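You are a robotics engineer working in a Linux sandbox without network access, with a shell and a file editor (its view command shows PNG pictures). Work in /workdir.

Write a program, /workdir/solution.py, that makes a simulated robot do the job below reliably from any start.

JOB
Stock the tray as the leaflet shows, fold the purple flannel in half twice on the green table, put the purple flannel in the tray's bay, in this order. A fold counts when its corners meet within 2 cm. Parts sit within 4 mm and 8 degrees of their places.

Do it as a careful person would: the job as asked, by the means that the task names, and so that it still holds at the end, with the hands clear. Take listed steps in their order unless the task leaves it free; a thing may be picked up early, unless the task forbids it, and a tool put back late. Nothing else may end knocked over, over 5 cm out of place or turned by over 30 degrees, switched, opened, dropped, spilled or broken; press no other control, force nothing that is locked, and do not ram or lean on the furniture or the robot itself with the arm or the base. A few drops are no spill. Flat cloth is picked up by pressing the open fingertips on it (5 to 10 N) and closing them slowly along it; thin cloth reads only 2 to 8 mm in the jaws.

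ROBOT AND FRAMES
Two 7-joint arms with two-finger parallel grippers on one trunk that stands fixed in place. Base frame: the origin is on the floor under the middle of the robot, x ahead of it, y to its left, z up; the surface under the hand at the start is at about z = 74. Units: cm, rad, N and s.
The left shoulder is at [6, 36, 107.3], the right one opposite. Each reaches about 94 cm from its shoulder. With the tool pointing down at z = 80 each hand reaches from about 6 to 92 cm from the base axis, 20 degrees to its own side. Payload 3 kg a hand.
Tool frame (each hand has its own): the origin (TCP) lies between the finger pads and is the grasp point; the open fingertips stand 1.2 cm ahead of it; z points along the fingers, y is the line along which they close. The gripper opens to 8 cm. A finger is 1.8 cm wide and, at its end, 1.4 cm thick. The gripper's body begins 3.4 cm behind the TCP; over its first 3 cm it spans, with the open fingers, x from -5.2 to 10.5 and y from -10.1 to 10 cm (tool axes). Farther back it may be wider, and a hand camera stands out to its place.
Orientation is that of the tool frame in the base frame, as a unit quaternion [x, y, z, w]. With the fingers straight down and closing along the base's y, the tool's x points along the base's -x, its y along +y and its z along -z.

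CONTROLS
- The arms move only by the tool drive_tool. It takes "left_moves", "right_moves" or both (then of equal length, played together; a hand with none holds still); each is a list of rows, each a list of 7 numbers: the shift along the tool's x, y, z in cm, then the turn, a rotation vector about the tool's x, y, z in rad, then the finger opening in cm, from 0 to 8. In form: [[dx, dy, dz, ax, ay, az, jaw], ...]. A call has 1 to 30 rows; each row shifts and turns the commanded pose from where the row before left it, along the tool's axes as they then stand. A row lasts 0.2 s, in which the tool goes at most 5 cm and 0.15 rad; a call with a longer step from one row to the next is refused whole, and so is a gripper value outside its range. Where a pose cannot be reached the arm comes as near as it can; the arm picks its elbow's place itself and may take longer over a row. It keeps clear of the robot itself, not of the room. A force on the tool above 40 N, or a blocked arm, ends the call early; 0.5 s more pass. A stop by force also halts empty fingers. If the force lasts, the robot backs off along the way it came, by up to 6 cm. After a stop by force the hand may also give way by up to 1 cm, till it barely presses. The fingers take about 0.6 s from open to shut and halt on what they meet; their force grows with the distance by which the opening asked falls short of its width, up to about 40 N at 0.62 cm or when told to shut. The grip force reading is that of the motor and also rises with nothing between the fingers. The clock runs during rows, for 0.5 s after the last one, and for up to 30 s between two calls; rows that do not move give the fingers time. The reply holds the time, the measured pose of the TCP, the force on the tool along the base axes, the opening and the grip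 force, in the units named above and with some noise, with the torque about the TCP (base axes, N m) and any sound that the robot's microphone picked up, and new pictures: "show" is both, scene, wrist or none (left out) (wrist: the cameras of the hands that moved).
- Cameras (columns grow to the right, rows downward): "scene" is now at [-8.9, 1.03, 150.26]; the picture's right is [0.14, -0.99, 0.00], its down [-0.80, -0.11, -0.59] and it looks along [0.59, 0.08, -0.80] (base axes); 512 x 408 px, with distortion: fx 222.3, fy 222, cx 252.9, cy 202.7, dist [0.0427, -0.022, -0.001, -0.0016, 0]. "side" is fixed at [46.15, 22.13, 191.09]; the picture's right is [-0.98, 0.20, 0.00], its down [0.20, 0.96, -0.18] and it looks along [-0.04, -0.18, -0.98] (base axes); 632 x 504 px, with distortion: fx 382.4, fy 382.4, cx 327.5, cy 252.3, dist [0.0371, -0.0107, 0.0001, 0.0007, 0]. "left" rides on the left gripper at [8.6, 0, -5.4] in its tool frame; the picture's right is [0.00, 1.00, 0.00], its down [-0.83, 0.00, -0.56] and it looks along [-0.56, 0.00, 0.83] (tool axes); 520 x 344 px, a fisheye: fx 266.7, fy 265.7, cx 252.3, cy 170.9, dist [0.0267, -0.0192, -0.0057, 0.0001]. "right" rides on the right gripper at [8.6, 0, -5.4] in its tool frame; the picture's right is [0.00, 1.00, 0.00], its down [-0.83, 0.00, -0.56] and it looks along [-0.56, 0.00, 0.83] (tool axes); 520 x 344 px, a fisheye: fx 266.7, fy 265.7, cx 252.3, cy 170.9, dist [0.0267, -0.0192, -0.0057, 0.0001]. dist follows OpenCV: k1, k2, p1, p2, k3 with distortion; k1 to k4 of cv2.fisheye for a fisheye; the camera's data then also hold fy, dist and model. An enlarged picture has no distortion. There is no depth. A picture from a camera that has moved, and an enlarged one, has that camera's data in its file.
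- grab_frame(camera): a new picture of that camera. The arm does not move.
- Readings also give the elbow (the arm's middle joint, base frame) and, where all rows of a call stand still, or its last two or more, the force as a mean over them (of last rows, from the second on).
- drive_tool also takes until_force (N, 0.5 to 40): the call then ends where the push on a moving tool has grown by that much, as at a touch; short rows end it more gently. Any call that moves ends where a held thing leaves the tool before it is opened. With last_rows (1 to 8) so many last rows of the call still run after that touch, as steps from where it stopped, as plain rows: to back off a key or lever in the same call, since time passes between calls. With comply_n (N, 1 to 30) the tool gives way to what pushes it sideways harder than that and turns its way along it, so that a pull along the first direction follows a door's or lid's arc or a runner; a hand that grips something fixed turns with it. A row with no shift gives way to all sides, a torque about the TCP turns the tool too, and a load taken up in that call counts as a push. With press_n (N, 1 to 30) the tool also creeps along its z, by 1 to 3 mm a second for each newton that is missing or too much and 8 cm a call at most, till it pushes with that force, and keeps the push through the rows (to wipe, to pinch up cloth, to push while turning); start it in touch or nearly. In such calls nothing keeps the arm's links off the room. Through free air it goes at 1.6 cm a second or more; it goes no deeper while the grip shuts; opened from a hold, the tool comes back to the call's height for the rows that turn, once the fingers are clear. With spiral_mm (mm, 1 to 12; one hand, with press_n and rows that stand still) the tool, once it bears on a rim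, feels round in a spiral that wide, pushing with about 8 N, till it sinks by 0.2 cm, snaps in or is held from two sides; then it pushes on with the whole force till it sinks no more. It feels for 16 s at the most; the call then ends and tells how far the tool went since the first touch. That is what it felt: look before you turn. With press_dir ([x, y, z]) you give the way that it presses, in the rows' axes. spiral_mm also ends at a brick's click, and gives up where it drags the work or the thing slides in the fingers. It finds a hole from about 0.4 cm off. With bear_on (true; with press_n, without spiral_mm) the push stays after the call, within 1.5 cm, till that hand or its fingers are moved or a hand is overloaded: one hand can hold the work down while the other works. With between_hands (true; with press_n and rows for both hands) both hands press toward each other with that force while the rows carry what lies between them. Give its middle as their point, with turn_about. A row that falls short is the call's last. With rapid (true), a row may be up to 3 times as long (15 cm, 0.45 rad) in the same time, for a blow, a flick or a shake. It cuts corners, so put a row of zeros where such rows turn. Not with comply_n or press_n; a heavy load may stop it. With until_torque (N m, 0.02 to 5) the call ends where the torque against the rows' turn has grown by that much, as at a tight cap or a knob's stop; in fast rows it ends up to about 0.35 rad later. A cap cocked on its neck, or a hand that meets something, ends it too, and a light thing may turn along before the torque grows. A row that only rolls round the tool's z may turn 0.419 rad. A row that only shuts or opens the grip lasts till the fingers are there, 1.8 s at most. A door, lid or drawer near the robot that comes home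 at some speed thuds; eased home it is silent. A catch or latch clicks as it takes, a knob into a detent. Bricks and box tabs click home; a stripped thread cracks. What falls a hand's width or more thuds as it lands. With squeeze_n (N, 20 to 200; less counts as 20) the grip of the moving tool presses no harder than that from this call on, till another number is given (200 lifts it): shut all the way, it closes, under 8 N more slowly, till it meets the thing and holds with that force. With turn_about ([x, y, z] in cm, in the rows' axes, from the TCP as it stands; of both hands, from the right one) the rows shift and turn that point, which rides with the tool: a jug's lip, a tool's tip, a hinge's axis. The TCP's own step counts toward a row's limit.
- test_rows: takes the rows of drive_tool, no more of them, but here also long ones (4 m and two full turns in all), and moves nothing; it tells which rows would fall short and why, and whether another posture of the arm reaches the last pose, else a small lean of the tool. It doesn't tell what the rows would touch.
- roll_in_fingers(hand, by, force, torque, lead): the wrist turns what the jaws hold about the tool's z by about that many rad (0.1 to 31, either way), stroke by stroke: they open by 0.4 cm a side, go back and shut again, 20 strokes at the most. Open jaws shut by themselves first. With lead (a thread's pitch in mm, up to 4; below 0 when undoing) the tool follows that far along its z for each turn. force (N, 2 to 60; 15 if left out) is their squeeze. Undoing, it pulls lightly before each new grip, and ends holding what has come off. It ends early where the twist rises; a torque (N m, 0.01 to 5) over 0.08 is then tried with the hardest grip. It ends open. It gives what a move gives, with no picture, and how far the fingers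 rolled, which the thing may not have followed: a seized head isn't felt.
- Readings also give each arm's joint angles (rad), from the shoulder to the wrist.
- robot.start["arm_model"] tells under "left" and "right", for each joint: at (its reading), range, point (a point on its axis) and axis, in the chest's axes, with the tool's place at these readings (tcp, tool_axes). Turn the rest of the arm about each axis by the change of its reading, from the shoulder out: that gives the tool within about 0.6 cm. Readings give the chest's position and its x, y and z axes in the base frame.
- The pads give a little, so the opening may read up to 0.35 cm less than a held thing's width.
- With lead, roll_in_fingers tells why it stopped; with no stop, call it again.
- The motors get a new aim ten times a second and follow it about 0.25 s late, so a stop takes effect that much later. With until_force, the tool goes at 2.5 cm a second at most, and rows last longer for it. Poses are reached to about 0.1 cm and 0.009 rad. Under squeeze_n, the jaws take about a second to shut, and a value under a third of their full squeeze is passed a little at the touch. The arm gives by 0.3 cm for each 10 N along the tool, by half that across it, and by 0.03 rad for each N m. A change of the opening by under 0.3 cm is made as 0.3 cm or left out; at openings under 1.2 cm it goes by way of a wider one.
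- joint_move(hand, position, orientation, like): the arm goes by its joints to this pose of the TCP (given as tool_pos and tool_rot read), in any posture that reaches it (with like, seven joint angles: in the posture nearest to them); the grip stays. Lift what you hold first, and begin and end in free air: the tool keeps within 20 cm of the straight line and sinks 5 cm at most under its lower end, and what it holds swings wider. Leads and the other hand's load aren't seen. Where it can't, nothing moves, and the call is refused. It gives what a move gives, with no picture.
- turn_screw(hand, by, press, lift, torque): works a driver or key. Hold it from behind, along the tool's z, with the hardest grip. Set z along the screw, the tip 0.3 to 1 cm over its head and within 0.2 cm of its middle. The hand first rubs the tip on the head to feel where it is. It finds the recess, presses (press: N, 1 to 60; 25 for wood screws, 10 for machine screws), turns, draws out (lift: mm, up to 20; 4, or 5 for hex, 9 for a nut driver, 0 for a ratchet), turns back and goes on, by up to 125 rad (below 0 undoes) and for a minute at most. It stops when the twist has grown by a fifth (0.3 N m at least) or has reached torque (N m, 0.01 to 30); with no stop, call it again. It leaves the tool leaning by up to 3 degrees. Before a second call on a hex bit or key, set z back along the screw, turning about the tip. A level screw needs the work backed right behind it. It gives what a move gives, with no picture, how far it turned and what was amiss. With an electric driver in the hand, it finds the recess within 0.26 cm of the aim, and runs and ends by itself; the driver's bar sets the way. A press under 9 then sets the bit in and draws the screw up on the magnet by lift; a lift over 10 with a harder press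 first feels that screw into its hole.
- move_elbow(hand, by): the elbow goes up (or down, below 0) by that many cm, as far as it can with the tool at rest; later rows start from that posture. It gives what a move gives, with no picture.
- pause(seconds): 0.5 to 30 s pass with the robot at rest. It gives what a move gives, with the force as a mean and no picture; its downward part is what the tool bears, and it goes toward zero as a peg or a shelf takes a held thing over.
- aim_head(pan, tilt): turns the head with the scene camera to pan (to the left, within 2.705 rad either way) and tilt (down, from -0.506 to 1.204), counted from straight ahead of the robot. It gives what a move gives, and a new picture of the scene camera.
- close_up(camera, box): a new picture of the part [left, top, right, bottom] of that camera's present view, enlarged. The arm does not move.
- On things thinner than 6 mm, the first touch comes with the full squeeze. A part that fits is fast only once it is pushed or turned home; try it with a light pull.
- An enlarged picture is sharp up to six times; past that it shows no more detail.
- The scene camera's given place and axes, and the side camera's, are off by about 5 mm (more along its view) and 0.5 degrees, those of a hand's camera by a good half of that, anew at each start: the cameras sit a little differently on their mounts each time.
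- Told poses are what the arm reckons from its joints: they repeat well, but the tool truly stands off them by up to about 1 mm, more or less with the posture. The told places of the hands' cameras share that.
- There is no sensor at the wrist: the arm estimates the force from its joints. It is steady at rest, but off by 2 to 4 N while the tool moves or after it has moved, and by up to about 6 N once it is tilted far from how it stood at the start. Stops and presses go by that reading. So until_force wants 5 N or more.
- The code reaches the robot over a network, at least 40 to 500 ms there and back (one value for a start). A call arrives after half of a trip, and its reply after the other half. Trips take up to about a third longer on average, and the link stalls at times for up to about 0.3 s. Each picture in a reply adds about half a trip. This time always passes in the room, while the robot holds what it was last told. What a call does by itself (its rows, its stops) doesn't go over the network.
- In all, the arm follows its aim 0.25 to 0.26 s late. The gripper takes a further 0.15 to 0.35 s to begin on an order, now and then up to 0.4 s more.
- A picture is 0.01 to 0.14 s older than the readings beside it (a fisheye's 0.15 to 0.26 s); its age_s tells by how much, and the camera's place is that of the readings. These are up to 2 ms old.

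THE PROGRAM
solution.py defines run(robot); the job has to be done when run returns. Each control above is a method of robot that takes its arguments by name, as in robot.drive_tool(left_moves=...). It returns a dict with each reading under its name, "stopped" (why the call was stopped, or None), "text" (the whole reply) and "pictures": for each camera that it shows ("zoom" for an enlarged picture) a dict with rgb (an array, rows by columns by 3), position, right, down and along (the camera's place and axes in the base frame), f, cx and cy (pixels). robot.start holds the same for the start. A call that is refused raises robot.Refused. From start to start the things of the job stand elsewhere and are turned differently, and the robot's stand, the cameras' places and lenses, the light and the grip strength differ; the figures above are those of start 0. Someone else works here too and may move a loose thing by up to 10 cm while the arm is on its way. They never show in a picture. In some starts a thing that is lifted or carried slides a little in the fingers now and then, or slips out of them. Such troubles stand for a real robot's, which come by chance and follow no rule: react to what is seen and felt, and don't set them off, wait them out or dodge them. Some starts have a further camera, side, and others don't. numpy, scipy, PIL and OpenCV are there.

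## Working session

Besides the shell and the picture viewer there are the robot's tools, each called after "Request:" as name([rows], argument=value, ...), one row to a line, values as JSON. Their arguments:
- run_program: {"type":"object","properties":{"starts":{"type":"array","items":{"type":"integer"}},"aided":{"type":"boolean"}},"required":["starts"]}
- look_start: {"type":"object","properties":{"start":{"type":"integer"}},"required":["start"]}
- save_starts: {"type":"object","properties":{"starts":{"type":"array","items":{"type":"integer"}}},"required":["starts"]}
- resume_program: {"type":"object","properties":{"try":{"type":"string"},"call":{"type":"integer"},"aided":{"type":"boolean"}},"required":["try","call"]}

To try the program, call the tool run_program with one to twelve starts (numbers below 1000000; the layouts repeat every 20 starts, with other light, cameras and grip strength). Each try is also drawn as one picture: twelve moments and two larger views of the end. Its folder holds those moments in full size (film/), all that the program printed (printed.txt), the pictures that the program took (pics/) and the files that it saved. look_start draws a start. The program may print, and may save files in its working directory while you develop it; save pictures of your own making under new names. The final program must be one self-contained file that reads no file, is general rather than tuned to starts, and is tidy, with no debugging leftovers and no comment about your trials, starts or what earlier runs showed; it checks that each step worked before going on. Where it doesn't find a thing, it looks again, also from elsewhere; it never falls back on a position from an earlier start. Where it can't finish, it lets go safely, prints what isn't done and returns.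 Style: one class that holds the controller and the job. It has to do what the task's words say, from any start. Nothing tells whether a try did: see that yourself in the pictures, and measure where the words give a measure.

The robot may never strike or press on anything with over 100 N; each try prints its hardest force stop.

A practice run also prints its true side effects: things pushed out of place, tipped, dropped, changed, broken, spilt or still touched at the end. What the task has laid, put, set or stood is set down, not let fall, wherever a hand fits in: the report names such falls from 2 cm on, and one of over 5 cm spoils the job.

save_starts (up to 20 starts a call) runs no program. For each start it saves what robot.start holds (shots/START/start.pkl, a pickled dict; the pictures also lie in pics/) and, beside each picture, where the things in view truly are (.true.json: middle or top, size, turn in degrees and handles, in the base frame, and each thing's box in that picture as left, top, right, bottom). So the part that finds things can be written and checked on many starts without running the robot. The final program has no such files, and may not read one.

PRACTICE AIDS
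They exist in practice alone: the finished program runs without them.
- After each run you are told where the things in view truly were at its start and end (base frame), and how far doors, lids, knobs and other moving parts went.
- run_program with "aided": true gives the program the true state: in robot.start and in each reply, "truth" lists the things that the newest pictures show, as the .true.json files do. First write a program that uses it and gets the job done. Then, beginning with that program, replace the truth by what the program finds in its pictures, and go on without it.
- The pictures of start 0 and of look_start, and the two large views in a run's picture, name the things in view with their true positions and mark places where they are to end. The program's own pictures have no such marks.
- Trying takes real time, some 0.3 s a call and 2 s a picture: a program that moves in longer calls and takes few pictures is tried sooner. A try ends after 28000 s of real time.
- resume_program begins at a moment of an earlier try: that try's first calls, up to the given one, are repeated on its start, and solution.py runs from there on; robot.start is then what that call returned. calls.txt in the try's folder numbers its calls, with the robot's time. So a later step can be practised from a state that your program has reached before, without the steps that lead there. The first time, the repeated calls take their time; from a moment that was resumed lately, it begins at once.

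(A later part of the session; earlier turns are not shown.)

Request:
run_program(starts=[50,51,52,53,54,55,56,57,58,59,60,61], aided=true)

```text
start 50: the program ran to its end; ended at 871 s after 567 calls; force stops 65, the hardest at 40 N; side effects: none; picture: runs/025_start50/film.png
truly, at the start (base frame, cm): little green bottle middle [49.0, 60.7, 78.0], turned 80.0 degrees; little pink bottle middle [46.5, 55.5, 78.0], turned 176.0 degrees; little black bottle middle [42.5, 32.6, 78.0], turned -27.0 degrees; little yellow bottle middle [45.8, 42.8, 78.0], turned 30.0 degrees; blue tumbler middle [41.7, 23.0, 78.0], turned 93.0 degrees; soap dish middle [40.0, 11.6, 75.0], turned -92.0 degrees; guest soap middle [52.8, -13.4, 75.2], turned 47.0 degrees; purple flannel middle [62.4, -35.1, 75.8], its own corners [[58.3, -30.5, 74.3], [53.1, -46.2, 74.4], [62.0, -42.3, 75.1], [74.0, -28.7, 74.3]], 39% lying open; green table top [73.4, 0.0, 74.0], turned -90.0 degrees; tray's bay top [60.4, 19.8, 74.6], turned -90.0 degrees; welcome tray middle [60.4, 27.0, 75.4], turned -90.0 degrees; leaflet middle [91.5, 41.0, 87.3], turned -74.0 degrees
truly, at the end (base frame, cm): little green bottle middle [68.6, 42.1, 78.6], turned -92.0 degrees; little pink bottle middle [63.3, 42.2, 78.6], turned -90.0 degrees; little black bottle middle [58.0, 42.2, 78.6], turned -110.0 degrees; little yellow bottle middle [43.5, 35.9, 75.4], turned -110.0 degrees; blue tumbler middle [65.9, 35.3, 78.6], turned 64.0 degrees; soap dish middle [60.5, 20.0, 75.6], turned -31.0 degrees; guest soap middle [52.8, -13.4, 75.2], turned 47.0 degrees; purple flannel middle [58.2, -48.2, 74.6], its own corners [[49.9, -41.9, 74.3], [53.3, -68.1, 75.4], [77.3, -52.2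, 74.3], [65.2, -32.0, 74.3]], 80% lying open; green table top [73.4, 0.0, 74.0], turned -90.0 degrees; tray's bay top [60.5, 19.9, 74.6], turned -90.0 degrees

start 51: the program ran to its end; ended at 866 s after 391 calls; force stops 0; side effects: none; picture: runs/025_start51/film.png
truly, at the start (base frame, cm): little green bottle middle [44.9, 22.7, 78.0], turned 7.0 degrees; little pink bottle middle [49.2, 13.4, 78.0], turned -25.0 degrees; little black bottle middle [60.4, 38.5, 78.0], turned 171.0 degrees; little yellow bottle middle [46.2, 42.9, 78.0], turned -2.0 degrees; blue tumbler middle [48.2, 2.9, 78.0], turned -83.0 degrees; soap dish middle [50.8, -16.4, 75.0], turned -113.0 degrees; guest soap middle [62.7, -13.5, 75.2], turned -11.0 degrees; purple flannel middle [62.2, -43.1, 75.7], its own corners [[59.9, -38.1, 74.3], [50.5, -51.3, 74.4], [57.7, -52.2, 74.8], [75.0, -40.9, 74.3]], 38% lying open; green table top [78.4, -10.0, 74.0], turned -90.0 degrees; tray's bay top [65.4, 9.8, 74.6], turned -90.0 degrees; welcome tray middle [65.4, 17.0, 75.4], turned -90.0 degrees; leaflet middle [95.6, 12.0, 87.3], turned -91.0 degrees
truly, at the end (base frame, cm): little green bottle middle [73.6, 32.2, 78.6], turned -88.0 degrees; little pink bottle middle [68.2, 32.1, 78.6], turned -90.0 degrees; little black bottle middle [62.8, 32.1, 78.6], turned -79.0 degrees; little yellow bottle middle [57.4, 32.2, 78.6], turned -89.0 degrees; blue tumbler middle [70.6, 25.3, 78.6], turned -114.0 degrees; soap dish middle [60.5, 25.3, 75.6], turned -90.0 degrees; guest soap middle [60.4, 24.9, 76.3], turned 90.0 degrees; purple flannel middle [61.6, -22.2, 74.3], its own corners [[76.5, -7.8, 75.3], [47.3, -7.1, 74.3], [46.7, -37.0, 74.3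], [75.7, -36.0, 75.4]], 99% lying open; green table top [78.4, -10.0, 74.0], turned -90.0 degrees; tray's bay top [65.4, 9.8, 74.6], turned -90.0 degrees

start 52: the program ran to its end; ended at 947 s after 452 calls; force stops 0; side effects: none; picture: runs/025_start52/film.png
truly, at the start (base frame, cm): little green bottle middle [41.5, 38.8, 78.0], turned 155.0 degrees; little pink bottle middle [41.8, 9.8, 78.0], turned -150.0 degrees; little black bottle middle [40.8, 0.4, 78.0], turned 94.0 degrees; little yellow bottle middle [52.8, 40.6, 78.0], turned 172.0 degrees; blue tumbler middle [43.2, 20.5, 78.0], turned -122.0 degrees; soap dish middle [39.8, -13.9, 75.0], turned -149.0 degrees; guest soap middle [49.6, -14.4, 75.2], turned 79.0 degrees; purple flannel middle [65.1, -36.4, 75.7], its own corners [[60.9, -32.4, 74.3], [57.9, -48.5, 74.4], [63.8, -46.1, 74.9], [75.4, -30.3, 74.4]], 37% lying open; green table top [73.4, -10.0, 74.0], turned -90.0 degrees; tray's bay top [60.4, 9.8, 74.6], turned -90.0 degrees; welcome tray middle [60.4, 17.0, 75.4], turned -90.0 degrees; leaflet middle [87.5, 9.4, 87.3], turned -88.0 degrees
truly, at the end (base frame, cm): little green bottle middle [68.6, 32.3, 78.6], turned -91.0 degrees; little pink bottle middle [63.2, 32.1, 78.6], turned -90.0 degrees; little black bottle middle [57.8, 32.2, 78.6], turned -90.0 degrees; little yellow bottle middle [52.4, 32.3, 78.6], turned -90.0 degrees; blue tumbler middle [65.7, 25.3, 78.6], turned 146.0 degrees; soap dish middle [55.4, 25.2, 75.6], turned -90.0 degrees; guest soap middle [55.3, 25.0, 76.3], turned 88.0 degrees; purple flannel middle [48.3, -14.2, 75.5], its own corners [[48.4, -13.8, 74.3], [47.4, -12.1, 74.3], [50.2, -6.4, 76.7], [51.4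, -15.9, 74.3]], 26% lying open; green table top [73.4, -10.0, 74.0], turned -90.0 degrees; tray's bay top [60.4, 9.8, 74.6], turned -90.0 degrees

start 53: the program ran to its end; ended at 853 s after 410 calls; force stops 0; side effects: none; picture: runs/025_start53/film.png
truly, at the start (base frame, cm): little green bottle middle [34.5, 20.2, 78.0], turned 48.0 degrees; little pink bottle middle [28.9, 37.5, 78.0], turned 54.0 degrees; little black bottle middle [33.5, 28.9, 78.0], turned 93.0 degrees; little yellow bottle middle [25.6, 12.7, 78.0], turned -107.0 degrees; blue tumbler middle [32.2, 12.6, 78.0], turned -75.0 degrees; soap dish middle [31.2, -0.2, 75.0], turned 92.0 degrees; guest soap middle [40.6, -8.3, 75.2], turned 162.0 degrees; purple flannel middle [49.8, -33.7, 75.6], its own corners [[46.6, -28.9, 74.3], [39.0, -42.8, 74.4], [45.6, -43.3, 74.6], [63.2, -29.9, 74.3]], 40% lying open; green table top [63.4, -5.0, 74.0], turned -90.0 degrees; tray's bay top [50.4, 14.9, 74.6], turned -90.0 degrees; welcome tray middle [50.4, 22.0, 75.4], turned -90.0 degrees; leaflet middle [83.4, 26.3, 87.3], turned -95.0 degrees
truly, at the end (base frame, cm): little green bottle middle [58.6, 37.2, 78.6], turned -90.0 degrees; little pink bottle middle [53.1, 37.2, 78.6], turned -89.0 degrees; little black bottle middle [47.8, 37.3, 78.6], turned -90.0 degrees; little yellow bottle middle [42.4, 37.1, 78.6], turned -90.0 degrees; blue tumbler middle [55.7, 30.1, 78.6], turned -15.0 degrees; soap dish middle [45.3, 30.2, 75.6], turned 90.0 degrees; guest soap middle [45.2, 29.8, 76.3], turned -89.0 degrees; purple flannel middle [45.8, -53.6, 74.8], its own corners [[42.7, -74.0, 74.3], [43.0, -48.7, 74.3], [51.9, -34.0, 74.3], [52.3, -53.8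, 74.3]], 62% lying open; green table top [63.4, -5.0, 74.0], turned -90.0 degrees; tray's bay top [50.4, 14.8, 74.6], turned -90.0 degrees

start 54: the program ran to its end; ended at 973 s after 402 calls; force stops 0; side effects: none; picture: runs/025_start54/film.png
truly, at the start (base frame, cm): little green bottle middle [43.3, 39.1, 78.0], turned -157.0 degrees; little pink bottle middle [56.3, -18.3, 78.0], turned 91.0 degrees; little black bottle middle [44.4, 33.2, 78.0], turned -180.0 degrees; little yellow bottle middle [38.3, 26.5, 78.0], turned -133.0 degrees; blue tumbler middle [41.5, 18.6, 78.0], turned -94.0 degrees; soap dish middle [42.3, 6.9, 75.0], turned -64.0 degrees; guest soap middle [47.2, -19.7, 75.2], turned -180.0 degrees; purple flannel middle [57.8, -38.4, 75.7], its own corners [[55.1, -33.5, 74.3], [47.2, -46.8, 74.4], [53.1, -46.6, 76.2], [71.3, -35.2, 74.3]], 37% lying open; green table top [73.4, -10.0, 74.0], turned -90.0 degrees; tray's bay top [60.4, 9.8, 74.6], turned -90.0 degrees; welcome tray middle [60.4, 17.0, 75.4], turned -90.0 degrees
truly, at the end (base frame, cm): little green bottle middle [68.6, 32.3, 78.6], turned -91.0 degrees; little pink bottle middle [63.1, 32.2, 78.6], turned -92.0 degrees; little black bottle middle [57.8, 32.1, 78.6], turned -91.0 degrees; little yellow bottle middle [52.4, 32.1, 78.6], turned -90.0 degrees; blue tumbler middle [65.6, 25.2, 78.6], turned -124.0 degrees; soap dish middle [55.5, 25.2, 75.6], turned -90.0 degrees; guest soap middle [55.3, 25.1, 76.3], turned -87.0 degrees; purple flannel middle [49.3, -16.1, 75.4], its own corners [[39.8, -22.6, 75.2], [42.1, -8.7, 76.4], [42.3, -6.8, 74.7], [42.1, -8.1, 74.3]], 32% lying open; green table top [73.4, -10.0, 74.0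], turned -90.0 degrees; tray's bay top [60.4, 9.8, 74.6], turned -90.0 degrees

start 55: the program ran to its end; ended at 856 s after 389 calls; force stops 10, the hardest at 40 N; side effects: none; picture: runs/025_start55/film.png
truly, at the start (base frame, cm): little green bottle middle [43.4, 38.5, 78.0], turned -68.0 degrees; little pink bottle middle [36.0, 20.3, 78.0], turned 125.0 degrees; little black bottle middle [35.2, -7.0, 78.0], turned 99.0 degrees; little yellow bottle middle [36.7, 42.7, 78.0], turned -166.0 degrees; blue tumbler middle [38.0, 7.5, 78.0], turned -135.0 degrees; soap dish middle [37.8, -34.0, 75.0], turned -170.0 degrees; guest soap middle [54.3, -12.7, 75.2], turned -31.0 degrees; purple flannel middle [50.8, -41.7, 75.7], its own corners [[48.4, -35.9, 74.3], [38.5, -48.8, 74.4], [45.2, -49.9, 74.9], [63.7, -41.3, 74.3]], 37% lying open; green table top [68.4, -15.0, 74.0], turned -90.0 degrees; tray's bay top [55.4, 4.8, 74.6], turned -90.0 degrees; welcome tray middle [55.4, 12.0, 75.4], turned -90.0 degrees; leaflet middle [86.4, 11.1, 87.3], turned -103.0 degrees
truly, at the end (base frame, cm): little green bottle middle [63.6, 27.2, 78.6], turned -88.0 degrees; little pink bottle middle [58.1, 27.3, 78.6], turned -89.0 degrees; little black bottle middle [52.8, 27.3, 78.6], turned -90.0 degrees; little yellow bottle middle [47.4, 27.3, 78.6], turned -90.0 degrees; blue tumbler middle [60.7, 20.1, 78.6], turned -100.0 degrees; soap dish middle [50.4, 20.3, 75.6], turned 90.0 degrees; guest soap middle [50.3, 20.1, 76.3], turned 92.0 degrees; purple flannel middle [62.2, -21.8, 75.0], its own corners [[68.5, -40.4, 75.5], [60.3, -15.8, 77.7], [67.6, -5.5, 76.0], [49.9, -26.7, 74.3]], 59% lying open; green table top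 [68.4, -15.0, 74.0], turned -90.0 degrees; tray's bay top [55.4, 4.8, 74.6], turned -90.0 degrees

start 56: the program ran to its end; ended at 853 s after 422 calls; force stops 0; side effects: none; picture: runs/025_start56/film.png
truly, at the start (base frame, cm): little green bottle middle [30.0, 39.3, 78.0], turned -135.0 degrees; little pink bottle middle [31.2, -9.8, 78.0], turned 179.0 degrees; little black bottle middle [41.2, 50.3, 78.0], turned -158.0 degrees; little yellow bottle middle [35.4, 28.2, 78.0], turned 110.0 degrees; blue tumbler middle [27.1, 27.5, 78.0], turned -51.0 degrees; soap dish middle [41.8, 2.4, 75.0], turned 158.0 degrees; guest soap middle [31.5, 1.5, 75.2], turned 69.0 degrees; purple flannel middle [49.6, -22.9, 75.6], its own corners [[47.2, -18.3, 74.3], [39.2, -31.8, 74.4], [44.3, -29.8, 75.4], [62.2, -19.4, 74.3]], 36% lying open; green table top [63.4, 0.0, 74.0], turned -90.0 degrees; tray's bay top [50.4, 19.8, 74.6], turned -90.0 degrees; welcome tray middle [50.4, 27.0, 75.4], turned -90.0 degrees; leaflet middle [79.8, 37.5, 87.3], turned -104.0 degrees
truly, at the end (base frame, cm): little green bottle middle [58.5, 42.3, 78.6], turned -90.0 degrees; little pink bottle middle [53.1, 42.2, 78.6], turned -89.0 degrees; little black bottle middle [47.8, 42.1, 78.6], turned -89.0 degrees; little yellow bottle middle [42.4, 42.1, 78.6], turned -90.0 degrees; blue tumbler middle [55.6, 35.1, 78.6], turned -19.0 degrees; soap dish middle [45.4, 35.3, 75.6], turned 90.0 degrees; guest soap middle [45.3, 35.1, 76.3], turned 94.0 degrees; purple flannel middle [46.6, -9.3, 74.7], its own corners [[39.6, -21.8, 74.9], [36.8, -23.8, 74.3], [38.1, 5.6, 74.3], [44.6, 5.6, 74.8]], 59% lying open; green table top [63.4, 0.0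, 74.0], turned -90.0 degrees; tray's bay top [50.4, 19.8, 74.6], turned -90.0 degrees; welcome tray middle [50.4, 27.0, 75.4], turned -90.0 degrees

start 57: the program ran to its end; ended at 992 s after 467 calls; force stops 10, the hardest at 40 N; side effects: none; picture: runs/025_start57/film.png
truly, at the start (base frame, cm): little green bottle middle [51.0, 51.1, 78.0], turned 87.0 degrees; little pink bottle middle [61.5, -8.4, 78.0], turned -116.0 degrees; little black bottle middle [44.9, 22.3, 78.0], turned 69.0 degrees; little yellow bottle middle [42.5, 50.9, 78.0], turned 15.0 degrees; blue tumbler middle [48.6, -20.7, 78.0], turned 77.0 degrees; soap dish middle [42.4, 10.2, 75.0], turned -164.0 degrees; guest soap middle [38.8, 0.3, 75.2], turned 16.0 degrees; purple flannel middle [52.8, -32.1, 75.7], its own corners [[47.9, -29.3, 74.3], [48.2, -45.4, 74.4], [54.5, -42.1, 74.8], [62.6, -22.4, 74.3]], 38% lying open; green table top [73.4, -5.0, 74.0], turned -90.0 degrees; tray's bay top [60.4, 14.9, 74.6], turned -90.0 degrees; welcome tray middle [60.4, 22.0, 75.4], turned -90.0 degrees
truly, at the end (base frame, cm): little green bottle middle [68.4, 37.1, 78.6], turned -91.0 degrees; little pink bottle middle [63.2, 37.1, 78.6], turned -90.0 degrees; little black bottle middle [57.8, 37.2, 78.6], turned -91.0 degrees; little yellow bottle middle [52.4, 37.1, 78.6], turned -89.0 degrees; blue tumbler middle [65.7, 30.3, 78.6], turned 74.0 degrees; soap dish middle [55.4, 30.2, 75.6], turned 89.0 degrees; guest soap middle [55.3, 30.1, 76.3], turned 89.0 degrees; purple flannel middle [61.3, 8.4, 76.3], its own corners [[54.0, 22.4, 74.9], [52.2, 19.6, 76.1], [59.5, -6.0, 74.5], [55.1, -4.0, 75.0]], 38% lying open; green table top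 [73.4, -5.0, 74.0], turned -90.0 degrees; tray's bay top [60.4, 14.9, 74.6], turned -90.0 degrees; welcome tray middle [60.4, 22.0, 75.4], turned -90.0 degrees; leaflet middle [94.4, 21.8, 87.3], turned -97.0 degrees

start 58: the program ran to its end; ended at 875 s after 366 calls; force stops 0; side effects: none; picture: runs/025_start58/film.png
truly, at the start (base frame, cm): little green bottle middle [40.8, 52.5, 78.0], turned 133.0 degrees; little pink bottle middle [50.4, 0.5, 78.0], turned -60.0 degrees; little black bottle middle [35.7, 40.7, 78.0], turned -48.0 degrees; little yellow bottle middle [32.1, 34.9, 78.0], turned -175.0 degrees; blue tumbler middle [38.8, 26.2, 78.0], turned -99.0 degrees; soap dish middle [33.9, 11.9, 75.0], turned -89.0 degrees; guest soap middle [37.1, -10.5, 75.2], turned 75.0 degrees; purple flannel middle [54.7, -32.0, 75.5], its own corners [[49.8, -28.6, 74.3], [50.5, -45.6, 74.4], [54.8, -41.8, 74.8], [65.3, -23.3, 74.3]], 39% lying open; green table top [68.4, 0.0, 74.0], turned -90.0 degrees; tray's bay top [55.4, 19.8, 74.6], turned -90.0 degrees; welcome tray middle [55.4, 27.0, 75.4], turned -90.0 degrees; leaflet middle [80.7, 25.6, 87.3], turned -95.0 degrees
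truly, at the end (base frame, cm): little green bottle middle [63.6, 42.1, 78.6], turned -90.0 degrees; little pink bottle middle [58.1, 42.1, 78.6], turned -90.0 degrees; little black bottle middle [52.7, 42.2, 78.6], turned -88.0 degrees; little yellow bottle middle [47.3, 42.2, 78.6], turned -88.0 degrees; blue tumbler middle [60.6, 35.3, 78.6], turned -131.0 degrees; soap dish middle [50.5, 35.3, 75.6], turned -90.0 degrees; guest soap middle [50.2, 35.2, 76.3], turned 91.0 degrees; purple flannel middle [50.6, -10.4, 74.3], its own corners [[65.5, -25.1, 74.8], [64.9, 3.6, 75.6], [36.0, 4.4, 74.3], [35.9, -25.3, 74.3]], 98% lying open; green table top [68.4, 0.0, 74.0], turned -90.0 degrees; tray's bay top [55.4, 19.8, 74.6], turned -90.0 degrees

start 59: the program ran to its end; ended at 744 s after 365 calls; force stops 0; side effects: none; picture: runs/025_start59/film.png
truly, at the start (base frame, cm): little green bottle middle [46.3, 31.5, 78.0], turned 82.0 degrees; little pink bottle middle [56.0, 46.0, 78.0], turned 150.0 degrees; little black bottle middle [43.0, 45.0, 78.0], turned 141.0 degrees; little yellow bottle middle [40.8, 22.1, 78.0], turned 45.0 degrees; blue tumbler middle [40.8, 13.8, 78.0], turned 114.0 degrees; soap dish middle [46.3, -11.8, 75.0], turned 123.0 degrees; guest soap middle [57.0, -3.7, 75.2], turned -114.0 degrees; purple flannel middle [58.2, -38.4, 75.6], its own corners [[54.1, -34.9, 74.3], [51.7, -50.6, 74.4], [56.5, -48.5, 74.9], [70.0, -31.2, 74.3]], 38% lying open; green table top [73.4, -5.0, 74.0], turned -90.0 degrees; tray's bay top [60.4, 14.9, 74.6], turned -90.0 degrees; welcome tray middle [60.4, 22.0, 75.4], turned -90.0 degrees
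truly, at the end (base frame, cm): little green bottle middle [68.6, 37.2, 78.6], turned -90.0 degrees; little pink bottle middle [63.2, 37.2, 78.6], turned -89.0 degrees; little black bottle middle [57.8, 37.2, 78.6], turned -91.0 degrees; little yellow bottle middle [52.3, 37.2, 78.6], turned -90.0 degrees; blue tumbler middle [65.5, 30.2, 78.6], turned -127.0 degrees; soap dish middle [55.4, 30.2, 75.6], turned 89.0 degrees; guest soap middle [55.2, 30.3, 76.3], turned -89.0 degrees; purple flannel middle [50.1, -11.4, 75.4], its own corners [[42.9, -1.7, 74.3], [42.6, -3.4, 75.9], [41.4, -19.1, 75.0], [46.1, -2.3, 74.3]], 31% lying open; green table top [73.4, -5.0, 74.0], turned -90.0 degrees; tray's bay top [60.4, 14.8, 74.6], turned -90.0 degrees

start 60: the program ran to its end; ended at 857 s after 383 calls; force stops 0; side effects: none; picture: runs/025_start60/film.png
truly, at the start (base frame, cm): little green bottle middle [38.7, 25.8, 78.0], turned 131.0 degrees; little pink bottle middle [53.0, -13.8, 78.0], turned 29.0 degrees; little black bottle middle [50.1, 39.7, 78.0], turned -39.0 degrees; little yellow bottle middle [46.9, -9.6, 78.0], turned 63.0 degrees; blue tumbler middle [36.1, 17.1, 78.0], turned -81.0 degrees; soap dish middle [35.9, 4.8, 75.0], turned 129.0 degrees; guest soap middle [40.2, -19.9, 75.2], turned 29.0 degrees; purple flannel middle [51.2, -33.7, 75.5], its own corners [[45.9, -31.4, 74.3], [48.0, -47.5, 74.4], [53.7, -43.0, 75.0], [59.5, -22.6, 74.3]], 39% lying open; green table top [68.4, -10.0, 74.0], turned -90.0 degrees; tray's bay top [55.4, 9.8, 74.6], turned -90.0 degrees; welcome tray middle [55.4, 17.0, 75.4], turned -90.0 degrees; leaflet middle [77.8, 30.3, 87.3], turned -90.0 degrees
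truly, at the end (base frame, cm): little green bottle middle [63.6, 32.1, 78.6], turned -90.0 degrees; little pink bottle middle [58.2, 32.2, 78.6], turned -92.0 degrees; little black bottle middle [52.8, 32.2, 78.6], turned -88.0 degrees; little yellow bottle middle [47.4, 32.2, 78.6], turned -91.0 degrees; blue tumbler middle [60.6, 25.2, 78.6], turned -167.0 degrees; soap dish middle [50.3, 25.2, 75.6], turned 90.0 degrees; guest soap middle [50.2, 25.0, 76.3], turned 92.0 degrees; purple flannel middle [53.3, -59.1, 74.9], its own corners [[47.2, -68.2, 74.4], [69.2, -56.3, 76.1], [45.4, -40.7, 74.3], [53.8, -61.0, 74.9]], 61% lying open; green table top [68.4, -10.0, 74.0], turned -90.0 degrees; tray's bay top [55.4, 9.8, 74.6], turned -90.0 degrees

start 61: the program ran to its end; ended at 882 s after 346 calls; force stops 0; side effects: none; picture: runs/025_start61/film.png
truly, at the start (base frame, cm): little green bottle middle [46.1, 49.2, 78.0], turned -56.0 degrees; little pink bottle middle [51.2, 25.7, 78.0], turned 8.0 degrees; little black bottle middle [49.3, 41.3, 78.0], turned 30.0 degrees; little yellow bottle middle [53.4, 50.7, 78.0], turned 14.0 degrees; blue tumbler middle [64.8, 0.8, 78.0], turned -139.0 degrees; soap dish middle [50.6, 15.1, 75.0], turned -174.0 degrees; guest soap middle [58.8, -10.0, 75.2], turned 40.0 degrees; purple flannel middle [73.5, -24.1, 75.7], its own corners [[69.6, -19.5, 74.3], [63.4, -34.2, 74.4], [72.5, -31.4, 75.1], [85.6, -18.3, 74.3]], 38% lying open; green table top [83.4, 0.0, 74.0], turned -90.0 degrees; tray's bay top [70.4, 19.8, 74.6], turned -90.0 degrees; welcome tray middle [70.4, 27.0, 75.4], turned -90.0 degrees
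truly, at the end (base frame, cm): little green bottle middle [78.6, 42.2, 78.6], turned -88.0 degrees; little pink bottle middle [73.1, 42.2, 78.6], turned -91.0 degrees; little black bottle middle [67.8, 42.1, 78.6], turned -89.0 degrees; little yellow bottle middle [62.4, 42.1, 78.6], turned -89.0 degrees; blue tumbler middle [75.7, 35.1, 78.6], turned -109.0 degrees; soap dish middle [65.5, 35.2, 75.6], turned 89.0 degrees; guest soap middle [65.3, 35.0, 76.3], turned 92.0 degrees; purple flannel middle [68.3, -53.0, 74.8], its own corners [[65.1, -62.6, 74.3], [76.8, -37.5, 74.3], [74.3, -39.4, 75.0], [72.2, -68.0, 74.6]], 47% lying open; green table top [83.4, 0.0, 74.0], turned -90.0 degrees; tray's bay top [70.4, 19.8, 74.6], turned -90.0 degrees
```

```bash
cd /workdir; for d in runs/025_start*; do echo "== $d"; grep -E '^(yellow|black|pink|green|tumbler|dish|soap) t|LOST|no plan|not seen|untangle|Traceback|Error' $d/log.txt | cut -c1-40 | sed -E 's/ t ([0-9]+)\.[0-9]/ \1/' | tr '\n' '|' | sed 's/  */ /g' | cut -c1-420; echo; done; sed -n '1,70p' runs/025_start50/log.txt | cut -c1-170 | grep -v survey | head -60
```

```text
== runs/025_start50
yellow 33| LOST 0.0|black 72|pink 107|green 149|yellow 189| no plan| no plan|yellow 196| no plan| no plan|yellow 208| no plan| no plan|yellow 216| no plan| no plan|yellow 223| no plan| no plan|yellow 230| no plan| no plan|tumbler 237|dish 260|dish 342|dish 420|dish 499|dish 577|dish 656|dish 734|

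== runs/025_start51
yellow 39|black 71|pink 97|green 122|tumbler 163|dish 189|soap 228| untangle left [0.742, 0.869, 0.204, 1.| untangle left [0.792, 0.262, 0.37, 2.0| untangle left [0.604, 0.913, 0.415, 1.| untangle left [0.614, 0.925, 0.426, 1.| untangle left [0.461, 0.312, 0.719, 2.| untangle left [0.621, 0.93, 0.415, 1.2| untangle left [0.501, 0.281, 0.661, 2.| untangle left [0.623, 0.929, 0.417, 1.| untangle left [0.504, 0.3, 0.672

== runs/025_start52
yellow 32|black 63|pink 79|green 107|black 134|black 147|tumbler 172|dish 194|soap 232|

== runs/025_start53
yellow 31|black 62|pink 86|green 111|yellow 129|black 164|pink 199|green 242|tumbler 273|dish 296|soap 336|

== runs/025_start54
yellow 36|black 74|pink 103|green 139|tumbler 168|tumbler 181|dish 208|soap 251| untangle left [2.857, -1.583, -1.583, |

== runs/025_start55
yellow 36|black 70|pink 101|green 132|tumbler 159|dish 184|dish 280|soap 317|

== runs/025_start56
yellow 29|black 55|pink 94|green 125|yellow 149|green 178|tumbler 201|tumbler 222|dish 241|soap 276| untangle left [2.857, -1.48, -1.587, 2| untangle left [2.044, 0.232, -0.625, 2|

== runs/025_start57
yellow 31|black 65|pink 104|green 130|tumbler 168|dish 195|dish 285|soap 329|

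== runs/025_start58
yellow 34|black 70|pink 96|green 129|yellow 169|black 199|tumbler 229|dish 254|soap 296| untangle left [2.857, -1.436, -1.597, |

== runs/025_start59
yellow 29|black 66|pink 93|green 120|tumbler 165|dish 187|soap 224|

== runs/025_start60
yellow 36|black 82|pink 111|green 149|yellow 190|yellow 219|tumbler 244|dish 268|dish 278|soap 319| LOST 0.61|soap 338|soap 370|

== runs/025_start61
yellow 39|black 79|pink 123|green 177|tumbler 206|dish 234|soap 286|

calibrate left [0.35 0.14 0.19 0.02 0.02 0.38] 0.94 E[0.07 0.12 0.  ] y0 t0/0
calibrate scene [ 0.29 -0.    0.43 -0.21 -0.8   0.11] 1.00 E[0.07 0.12 0.  ] y0 t0/0
yellow t 33.0
  plan cost 1.8 pitch 0 yaw -20 place yaw -30
  sight yellow 0.78 E[-0.    0.05  0.  ] y37 t0/0
  plan cost 2.2 pitch 0 yaw -163 place yaw 40
  sight yellow 0.79 E[-0.05  0.04  0.  ] y1 t0/0
  plan cost 2.2 pitch 0 yaw 81 place yaw -40
  sight yellow 0.78 E[-0.03  0.06  0.  ] y0 t0/0
  held 0.69 0.74 0.77 dev [-0.03  0.07 -0.09][-0. -1.  2.] E[-0.02  0.07  0.02] y-1 t1/0
  label turn -2 doubt 2 E[-0.01  0.13  0.  ] y-2 t0/0
  grip 2.62 24.1
  STOP stopped in row 4 (left hand): the held thing left the tool; the commanded pose is now the measured one
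  LOST 0.0
  sight yellow 0.80 E[ 0.25 -0.15  1.27] y-26 t118/90
  check [11.98  5.37  3.92] turn -46.4 doubt 0
black t 72.8
  plan cost 2.9 pitch 0 yaw -85 place yaw -80
  sight black 0.77 E[-0.01  0.06  0.  ] y25 t0/0
  plan cost 2.8 pitch 0 yaw 68 place yaw -20
  sight black 0.76 E[-0.03  0.08  0.  ] y2 t0/0
  plan cost 2.8 pitch 0 yaw 96 place yaw 30
  sight black 0.78 E[-0.04  0.11  0.  ] y3 t0/0
  held 0.68 0.73 0.78 dev [-0.04  0.12 -0.17][0. 1. 1.] E[-0.06  0.09  0.13] y2 t1/0
  label turn 15 doubt 5 E[-0.06  0.14  0.  ] y18 t0/0
  grip 2.62 23.6
  held 0.63 0.72 0.56 dev [ 0.13  0.08 -0.3 ][-0.  0. -2.] E[-0.07  0.03  0.23] y20 t0/0
  tray 0.97 E[0.1  0.15 0.  ] y0 t0/0
  down (0, 0) above 0.26 [-1.8, 0.4, -0.3]
  tray 0.99 E[0.09 0.14 0.  ] y0 t0/0
  sight black 0.81 E[0.03 0.1  0.  ] y30 t0/0
  check [-0.08 -0.06  0.  ] turn 9.9 doubt 25
pink t 107.9
  plan cost 2.2 pitch 0 yaw 56 place yaw 30
  sight pink 0.80 E[0.03 0.13 0.  ] y-33 t0/0
  plan cost 2.4 pitch 0 yaw -97 place yaw 30
  sight pink 0.76 E[0.02 0.11 0.  ] y-7 t0/0
  plan cost 2.4 pitch 0 yaw -131 place yaw -30
  sight pink 0.78 E[0.02 0.08 0.  ] y-1 t0/0
  held 0.49 0.58 0.58 dev [ 0.04  0.05 -0.15][ 0.  0. -0.] E[0.06 0.12 0.19] y-1 t0/0
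  label turn -3 doubt 5 E[0.11 0.17 0.  ] y-4 t0/0
  grip 2.62 24.2
  held 0.65 0.81 0.54 dev [ 0.1   0.04 -0.19][-0. -0. -5.] E[-0.08  0.11  0.24] y-0 t0/0
  tray 0.84 E[0.06 0.11 0.  ] y0 t0/0
  down (0, 0) above 1.65 [-1.3, 0.4, 0.5]
  down (-0.13, 0) above 1.73 [-1.1, -0.4, -0.8]
  down (0.13, 0) above 0.22 [0.1, 0.2, -0.1]
  tray 0.86 E[0.07 0.1  0.  ] y0 t0/0
  sight pink 0.68 E[0.07 0.08 0.  ] y-0 t0/0
  check [-0.03  0.03  0.  ] turn -0.4 doubt 14
green t 149.1
  plan cost 1.4 pitch 0 yaw -0 place yaw -30
  sight green 0.79 E[0.09 0.06 0.  ] y6 t0/0
  plan cost 2.1 pitch 0 yaw -144 place yaw 40
  sight green 0.80 E[0.   0.02 0.  ] y2 t0/0
  held 0.74 0.77 0.77 dev [ 0.07  0.   -0.19][-0.  0. -0.] E[0.07 0.06 0.17] y2 t0/0
  label turn 1 doubt 2 E[-0.04  0.01  0.  ] y3 t0/0
  grip 2.62 23.8
  held 0.72 0.77 0.42 dev [ 0.04  0.06 -0.2 ][-0.  0.  0.] E[0.01 0.02 0.18] y2 t0/0
  tray 0.92 E[0.1  0.11 0.  ] y0 t0/0
```

```bash
cd /workdir; for d in runs/025_start*; do grep -B3 'label turn' $d/log.txt | grep -E 'sight (yel|bla|pin|gre)|held|label' | sed -E 's/E\[[^]]*\]//; s/dev \[[^]]*\]\[[^]]*\]//; s/t[0-9]+\/[0-9]+//; s/label turn/LT/; s/sight //' | tr '\n' ' ' | sed -E 's/ +/ /g; s/(yellow|black|pink|green)/\n\1/g' | awk -v d=${d: -2} 'NF>5{split($0,a," "); t=a[10]; if (t<0) t=-t; y=substr(a[13],2); if (y<0) y=-y; if (t>7||a[12]>9||y>5) print d, $0}'; done; sed -n '/yellow t 189/,/yellow t 208/p' runs/025_start50/log.txt | cut -c1-120; grep -h FINAL runs/025_start5[1-9]/log.txt runs/025_start6*/log.txt | grep soap | cut -c1-70
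```

```text
50 black 0.78 y3 held 0.68 0.73 0.78 y2 LT 15 doubt 5 y18 
51 black 0.74 y-14 held 0.69 0.81 0.56 y-14 LT 4 doubt 8 y-10 
52 black 0.81 y2 held 0.75 0.85 0.86 y1 LT 23 doubt 11 y25 
52 black 0.80 y3 held 0.75 0.86 0.85 y1 LT 25 doubt 4 y28 
52 black 0.81 y2 held 0.74 0.84 0.42 y1 LT 0 doubt 11 y3 
yellow t 189.9
  no plan
  sight yellow 0.78 E[-0.   -0.04  1.27] y-27 t118/90
  no plan
  sight yellow 0.77 E[0.06 0.11 1.27] y-31 t118/90
yellow t 196.9
  no plan
  sight yellow 0.79 E[-0.01 -0.01  1.27] y-27 t118/90
  no plan
  sight yellow 0.76 E[ 0.04 -0.02 -0.07] y-3 t90/90
  plan cost 4.4 pitch -78 yaw -23 spot [41.39 53.06 74.  ] tilt 0
  sight yellow 0.65 E[ 1.38 -0.48 -0.07] y180 t90/90
yellow t 208.7
FINAL soap [ 0.   -0.22  0.  ] yaw 180.0 tilt 0
FINAL soap [-0.1  -0.12  0.  ] yaw 178.0 tilt 0
FINAL soap [-0.2  -0.32  0.  ] yaw 1.0 tilt 0
FINAL soap [-0.1  -0.02  0.  ] yaw 3.0 tilt 0
FINAL soap [-0.1  -0.02 -0.  ] yaw 182.0 tilt 0
FINAL soap [-0.1  -0.02  0.  ] yaw 184.0 tilt 0
FINAL soap [-0.1  -0.02 -0.  ] yaw 179.0 tilt 0
FINAL soap [-0.2   0.08  0.  ] yaw 181.0 tilt 0
FINAL soap [-0.2   0.18  0.  ] yaw 1.0 tilt 0
FINAL soap [-0.2  -0.12 -0.  ] yaw 182.0 tilt 180
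FINAL soap [-0.1  -0.12  0.  ] yaw 182.0 tilt 0
```

```bash
cd /workdir; grep -h '^REL' runs/025_start*/log.txt | wc -l; grep -h '^CARRY' runs/025_start*/log.txt | cut -c1-190;  for d in runs/025_start*; do echo "== $d"; sed -n '/calibrate right/,$p' $d/log.txt | grep -E 'STOP|ABANDON|LAY FLAT|state|SHORT|^REL|untangle|CARRY' | sed -E 's/^REL.*/REL/; s/^CARRY.*/CARRY/; s/state 0 t ([0-9]+).* area/\1:/; s/SHORT.*/SHORT/; s/untangle.*/unt/; s/STOP.*\): (.{22}).*/STOP \1/' | tr '\n' '|' | sed 's/  */ /g' | cut -c1-330; echo; done
```

```text
43
CARRY 0 loose 5.5 0.0 gap 1.17 before 11.41 hang 14.47 after 9.39 land [11.87 -1.59] moves [-2.9 -5.7] [-4.7 -2.5] [7.2 7.6] [0.4 0.6] F 1.9
CARRY 1 near 5.5 1.2 gap 1.48 before 9.39 hang 11.39 after 9.58 land [ 8.85 -5.14] moves [1.  1.5] [-4.2 -4.3] [-0.1 -0.2] [3.3 3.1] F 1.1
CARRY 0 near 5.5 1.2 gap 1.27 before 1.75 hang 4.65 after 1.40 land [-0.9  -1.39] moves [0.4 0.1] [-0.2  0.4] [-0.3 -0.1] [ 0.  -0.3] F 2.3
CARRY 1 corner 5.5 1.2 gap 0.84 before 1.40 hang 27.00 after 5.54 land [-0.27 -1.57] moves [-1.3 -2.8] [0.5 0.8] [0.4 1. ] [0.3 1.1] F 0.6
CARRY 2 near 5.5 0.0 gap 1.0 before 5.54 hang 25.35 after 16.00 land [ 1.08 -4.57] moves [0.1 2.8] [0.1 2.8] [-0.4 -7.8] [0.1 2.2] F 1.9
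CARRY 0 loose 5.5 1.2 gap 1.09 before 1.41 hang 5.17 after 2.34 land [ 1.45 -0.8 ] moves [ 0.1 -1. ] [-0.   0.6] [0.2 0.4] [-0.2  0.1] F 0.0
CARRY 1 corner 6.5 1.2 gap 1.09 before 2.34 hang 25.35 after 3.26 land [ 0.75 -0.57] moves [0.3 0.5] [ 0.2 -0.7] [0.1 0.3] [-0.5 -0.2] F -0.3
CARRY 2 near 5.5 1.2 gap 1.21 before 3.26 hang 4.01 after 2.75 land [ 1.53 -1.9 ] moves [-0.4  0.1] [1.3 0.6] [-0.6 -0.2] [-0.3 -0.5] F 1.6
CARRY 3 corner 6.5 0.0 gap 1.05 before 2.75 hang 26.46 after 6.67 land [ 0.8  -1.75] moves [1.1 1. ] [0.5 0.9] [-2.  -2.6] [0.4 0.7] F 0.4
CARRY 4 near 5.5 0.0 gap 1.13 before 6.67 hang 27.62 after 28.93 land [  2.59 -14.91] moves [-1.8 12.5] [ -2.2 -13.7] [  5.7 -10. ] [-1.8 11.3] F -0.4
CARRY 0 corner 5.5 0.0 gap 0.84 before 1.14 hang 26.84 after 7.43 land [-0.27 -2.4 ] moves [-1.2 -4.8] [0.6 1.5] [0.4 1.7] [0.1 1.6] F 0.3
CARRY 1 near 5.5 0.0 gap 0.76 before 7.43 hang 25.69 after 17.46 land [ 2.75 -4.7 ] moves [1.5 3. ] [-0.7  2.6] [ 0.1 -7.7] [-0.9  2. ] F 0.6
== runs/025_start50
853: 336|

== runs/025_start51
292: 325|315: 607|339: 632|361: 767|384: 603| SHORT| unt| SHORT| SHORT| SHORT| unt|415: 602| SHORT| unt| SHORT| SHORT|446: 602| SHORT| unt| SHORT| SHORT| SHORT| unt|478: 602| SHORT| unt| SHORT| SHORT| SHORT| unt|508: 602| SHORT| unt| SHORT| SHORT| SHORT| unt|537: 602| SHORT| SHORT| unt|567: 602| SHORT| unt| SHORT| LAY FLAT False

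== runs/025_start52
295: 318|317: 541|340: 566|364: 801|388: 872|REL|REL| SHORT|REL|551: 444|579: 354|603: 366|626: 373|655: 452|677: 453|700: 457|731: 436|756: 443|780: 443|809: 495|831: 515|CARRY|CARRY|

== runs/025_start53
397: 352|420: 542|442: 848|463: 843|492: 880| LAY FLAT False|545: 909| SHORT|REL| LAY FLAT True|646: 431|677: 388|700: 378|722: 392| SHORT|750: 531|772: 555|793: 561|813: 557|834: 562|

== runs/025_start54
323: 323|348: 491|375: 530|400: 573|429: 574| SHORT| unt| LAY FLAT False|492: 890| SHORT|REL|REL|REL|REL|REL| SHORT| SHORT|REL|REL|CARRY|CARRY|CARRY|

== runs/025_start55
380: 328|405: 524|430: 532|457: 754|480: 772|505: 860|528: 850|551: 853|574: 851|598: 847|622: 887| SHORT| ABANDON [0.6, 0.34]|685: 690| SHORT| LAY FLAT False|741: 705|REL| LAY FLAT True|

== runs/025_start56
334: 311|355: 546|377: 835|398: 838|426: 768| SHORT| unt| LAY FLAT False|481: 873| LAY FLAT False|527: 880| SHORT| ABANDON [0.55, 0.27]| SHORT| unt|579: 552| LAY FLAT False|627: 874| SHORT| SHORT|REL|REL|REL|REL|REL|REL|

== runs/025_start57
394: 327|416: 542| STOP the force on the tool |440: 600|464: 820|491: 882|REL|REL|REL|REL|REL|REL|REL|CARRY|CARRY|CARRY|CARRY|CARRY|

== runs/025_start58
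368: 337|390: 592|415: 610|441: 872|465: 874| SHORT| unt|REL|REL| LAY FLAT True|623: 687| LAY FLAT False|674: 822|REL|REL| LAY FLAT True|829: 671| LAY FLAT False|

== runs/025_start59
281: 326|301: 562|323: 592|345: 813|371: 882|REL|REL|REL| SHORT|REL|REL|REL|REL|CARRY|CARRY|

== runs/025_start60
435: 341|457: 716|483: 838|505: 824|531: 884| LAY FLAT False|585: 894|REL|REL|REL| STOP the arm was blocked (a|757: 491|791: 344|815: 488|823: 488|852: 547|

== runs/025_start61
360: 339|386: 717|414: 832|439: 817|464: 839|489: 832|515: 846|540: 837|565: 845|591: 843|616: 846|641: 842|676: 900|REL|REL| SHORT| LAY FLAT True|852: 345| SHORT|
```

```bash
cd /workdir; for d in runs/025_start*; do grep '^REL' $d/log.txt | sed "s/^REL/${d: -2}/"; done | sort -k2,2 -k3,3n | awk '{printf "%s %s h%s s%s r%3s %s |L held %4.1f %4.1f %4.1f fin %4.1f %4.1f z%3.1f bot %4.1f %4.1f |R held %4.1f %4.1f %4.1f fin %4.1f %4.1f z%3.1f bot %4.1f %4.1f\n",$1,$2,$3,$4,$5,$6,$9,$10,$11,$12,$13,$14,$15,$16,$19,$20,$21,$22,$23,$24,$25,$26}'
```

```text
54 A h2.1 s25.6 r-15 0 |L held  0.2 -0.2 -1.2 fin  3.5 -1.1 z2.4 bot -1.7 -1.9 |R held  0.2 -0.2 -0.9 fin  2.0  4.4 z2.0 bot -2.8  1.7
56 A h2.1 s24.9 r-15 0 |L held -0.0 -0.3 -1.4 fin -3.2  0.1 z0.8 bot -0.2 -1.4 |R held  0.1 -0.2 -1.3 fin -4.4  2.7 z0.8 bot -2.6  0.8
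60 A h2.1 s24.2 r-15 0 |L held  0.2 -0.3 -1.3 fin -4.7  2.1 z3.7 bot -2.2 -1.3 |R held  0.0 -0.2 -1.2 fin  5.4  0.9 z1.4 bot -2.5  0.7
54 A h2.8 s24.9 r  0 1 |L held -0.1  0.1 -1.2 fin -1.9  1.6 z0.9 bot  0.0  0.0 |R held -0.1 -0.0 -1.4 fin -2.2  1.9 z1.5 bot  0.0 -0.1
57 A h2.8 s24.9 r  0 1 |L held -0.0 -0.0 -1.2 fin -1.6  1.6 z0.8 bot -0.7  0.1 |R held -0.1 -0.1 -1.1 fin -1.9  1.3 z2.1 bot -0.4 -0.2
58 A h2.8 s25.6 r  0 0 |L held  0.0  0.1 -1.3 fin -0.8  1.6 z1.0 bot  0.7  0.2 |R held -0.2 -0.0 -1.2 fin -2.5  1.6 z1.0 bot  0.1  0.0
59 A h2.8 s24.9 r  0 1 |L held -0.1  0.0 -1.2 fin -1.9  1.4 z0.9 bot -0.2 -0.1 |R held -0.1  0.1 -1.2 fin -2.6  1.9 z0.9 bot  0.0  0.0
57 A h3.5 s25.6 r-15 0 |L held  0.0 -0.4 -1.3 fin -2.3  1.7 z0.8 bot  0.0  0.0 |R held  0.3 -0.1 -1.5 fin -4.8  0.2 z0.8 bot  0.0  0.0
59 A h3.5 s24.9 r 20 0 |L held  0.5  0.5 -0.1 fin -5.9  1.6 z1.3 bot -0.3 -0.6 |R held -0.4  0.5 -1.2 fin -3.6  1.6 z0.9 bot -0.0  0.4
54 C h2.1 s24.2 r-15 0 |L held  0.1 -0.3 -1.1 fin -0.3  3.6 z1.7 bot -7.0  0.5 |R held  0.1 -0.1 -1.1 fin  3.5 -1.9 z3.4 bot -0.4 -0.4
54 C h2.1 s24.9 r 20 0 |L held -0.3  0.3 -1.0 fin -0.2  1.7 z1.3 bot  1.8  0.2 |R held -0.4  0.3 -1.1 fin -1.5  2.1 z2.4 bot  1.3 -0.2
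57 C h2.1 s24.9 r  0 0 |L held -0.0 -0.0 -1.1 fin  0.2  2.0 z0.6 bot  2.6  1.0 |R held  0.0  0.2 -1.4 fin -3.5  0.6 z1.1 bot  0.5 -1.0
59 C h2.1 s24.9 r  0 0 |L held  0.2  0.2 -0.2 fin  1.7  3.0 z1.6 bot -0.8 -0.6 |R held -0.1  0.0 -1.2 fin  8.2 -0.1 z2.5 bot  2.8 -0.1
57 C h2.8 s24.9 r  0 0 |L held -0.0 -0.0 -0.9 fin -2.6  2.0 z2.2 bot -0.1  0.0 |R held -0.1 -0.0 -1.2 fin -2.0  1.2 z0.9 bot  1.4 -0.1
58 C h3.5 s24.2 r-15 0 |L held  1.6  1.3 -1.1 fin  0.2  3.1 z2.3 bot  0.4  0.2 |R held  2.2  0.2 -1.7 fin  2.4  0.3 z2.3 bot -0.1 -0.0
61 C h3.5 s25.6 r  0 0 |L held -0.0  0.2 -1.2 fin -1.9  1.7 z1.0 bot  0.0  0.0 |R held -0.4 -0.2 -1.3 fin -1.2  1.3 z2.7 bot  0.0  0.0
51 D h2.1 s24.9 r 20 0 |L held -0.1  0.4 -0.7 fin -1.3  0.4 z3.5 bot  2.3 -0.0 |R held  0.1  0.8 -1.0 fin  0.3  2.0 z2.4 bot  2.1 -0.1
52 D h2.1 s24.2 r  0 0 |L held -0.2 -0.1 -1.1 fin  0.0  0.3 z3.2 bot  2.8  0.4 |R held -0.1 -0.0 -1.2 fin -1.6  1.0 z0.9 bot  2.1 -0.5
54 D h2.1 s25.6 r 20 0 |L held -0.5 -0.0 -1.0 fin  5.3  0.2 z1.8 bot -0.2 -0.4 |R held -0.4  0.3 -1.1 fin -0.2  1.1 z2.6 bot  1.9  0.4
53 D h2.8 s24.2 r 20 0 |L held -0.2  0.6 -1.1 fin  0.0  2.2 z0.9 bot  2.8  0.0 |R held -0.6  0.2 -1.1 fin -6.1  1.5 z1.0 bot  1.5 -0.3
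56 D h2.8 s24.2 r 20 0 |L held -0.4  0.3 -1.2 fin -2.1  0.1 z3.5 bot  2.3 -0.3 |R held -0.2  0.5 -1.1 fin  0.1  1.3 z1.1 bot  2.5 -0.2
57 D h2.8 s25.6 r-15 0 |L held  0.1 -0.2 -1.1 fin  2.4 -1.5 z3.8 bot  0.8 -1.0 |R held  0.5  0.1 -0.9 fin  1.7  3.9 z2.1 bot -2.9  0.7
59 D h2.8 s25.6 r  0 0 |L held -0.2 -0.1 -1.2 fin -2.9  0.8 z0.9 bot  2.0  0.1 |R held -0.1  0.1 -1.2 fin -0.6  0.8 z0.8 bot  2.2 -0.2
52 D h3.5 s24.9 r-15 0 |L held  0.3 -0.0 -1.3 fin -1.6  2.1 z0.9 bot  0.0  0.0 |R held  0.4 -0.1 -1.1 fin -4.0  1.2 z1.1 bot  0.0  0.0
57 D h3.5 s24.2 r-15 0 |L held  0.1 -0.4 -1.4 fin  2.9  1.6 z2.4 bot  0.0  0.0 |R held  0.2 -0.2 -1.1 fin  4.1  2.5 z3.7 bot  0.0  0.1
59 D h3.5 s24.9 r  0 0 |L held -0.0  0.1 -1.4 fin -1.3  1.8 z0.8 bot -0.1 -0.0 |R held  0.1  0.0 -1.1 fin -3.6  1.3 z1.8 bot  0.0  0.0
59 D h3.5 s24.9 r 20 0 |L held -0.4  0.4 -1.1 fin -1.4  2.2 z0.7 bot  0.7  0.1 |R held -0.2  0.4 -1.3 fin -4.3  0.8 z1.7 bot  0.9 -0.1
60 D h3.5 s24.9 r  0 0 |L held -0.1  0.0 -1.2 fin -1.5  1.3 z1.8 bot  0.0  0.0 |R held  0.1  0.1 -1.4 fin -2.2  2.6 z1.4 bot -0.1 -0.1
51 E h2.1 s25.6 r 20 0 |L held -0.5 -0.5 -0.1 fin  0.1  1.1 z1.9 bot  2.3 -0.5 |R held -0.0 -0.1  0.3 fin -2.8  0.2 z1.5 bot  0.7 -0.3
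54 E h2.1 s24.9 r 20 0 |L held -0.1  0.4 -0.8 fin -0.1  1.3 z1.8 bot  2.2  0.0 |R held  0.2  0.2 -0.0 fin  4.6  1.7 z1.7 bot  0.0  0.1
55 E h2.1 s24.9 r  0 0 |L held  0.4  0.5 -0.2 fin  1.4  3.4 z0.6 bot -0.8  0.9 |R held  0.2  0.3 -1.6 fin  6.5 -0.9 z2.2 bot  1.3 -0.7
58 E h2.1 s24.2 r-15 0 |L held  0.1 -0.1 -1.4 fin  6.3 -1.9 z2.3 bot  1.3 -1.5 |R held  0.1 -0.3 -1.3 fin  1.4  3.3 z2.3 bot -1.5  1.1
58 E h2.1 s24.9 r-15 0 |L held  0.0 -0.2 -1.2 fin  5.1 -2.1 z2.5 bot  0.1 -1.5 |R held  0.0 -0.3 -1.2 fin  0.8  3.2 z2.5 bot -2.9  1.5
60 E h2.1 s25.6 r  0 0 |L held -0.1 -0.1 -1.2 fin  0.6  2.6 z2.1 bot -1.9 -0.6 |R held -0.3 -0.2 -1.2 fin  7.1 -0.0 z1.8 bot  2.0  0.4
52 E h2.8 s25.6 r 20 0 |L held -0.5  0.3 -1.3 fin -1.7  1.4 z1.0 bot  1.5  0.0 |R held -0.2  0.3 -0.8 fin -4.8  1.7 z0.8 bot  0.6 -0.0
54 E h2.8 s24.9 r 20 0 |L held -0.4  0.2 -1.1 fin -1.2  1.3 z2.5 bot  0.6 -0.5 |R held -0.4  0.4 -1.3 fin -1.6  1.3 z0.9 bot  2.1  0.5
56 E h2.8 s24.9 r  0 0 |L held -0.2  0.0 -1.2 fin -2.8  1.4 z0.8 bot  0.2  0.1 |R held -0.1 -0.0 -1.2 fin -3.6  0.9 z1.8 bot  1.0  0.1
57 E h2.8 s24.9 r 20 0 |L held -0.4  0.3 -1.1 fin -1.6  1.5 z0.8 bot  1.5  0.2 |R held -0.4  0.2 -1.1 fin -5.5  1.9 z0.9 bot -0.2 -0.2
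59 E h2.8 s24.9 r-15 0 |L held  0.3 -0.0 -1.1 fin -3.0  0.6 z0.9 bot  0.0  0.0 |R held  0.3 -0.1 -1.1 fin  1.3  2.3 z4.1 bot -0.3 -0.2
61 E h2.8 s24.9 r  0 0 |L held  0.1  0.2  0.0 fin  3.6  0.8 z0.3 bot  0.0  0.0 |R held  0.5  0.4 -0.0 fin  2.9  2.0 z0.3 bot -0.1 -0.1
56 E h3.5 s25.6 r-15 0 |L held  0.1 -0.3 -1.2 fin -4.0  1.1 z0.9 bot  0.0  0.0 |R held  0.2 -0.1 -1.3 fin -1.4  0.8 z0.9 bot  0.0  0.0
56 E h3.5 s25.6 r  0 0 |L held -0.1  0.1 -1.2 fin -3.6  1.1 z0.8 bot  0.0  0.0 |R held -0.2  0.0 -1.3 fin -4.8  1.1 z1.4 bot  0.0  0.0
56 E h3.5 s25.6 r 20 0 |L held -0.3  0.4 -1.1 fin -2.7  1.6 z0.8 bot  0.0  0.0 |R held -0.3  0.5 -1.2 fin -7.0  0.5 z0.9 bot -0.3 -0.3
```

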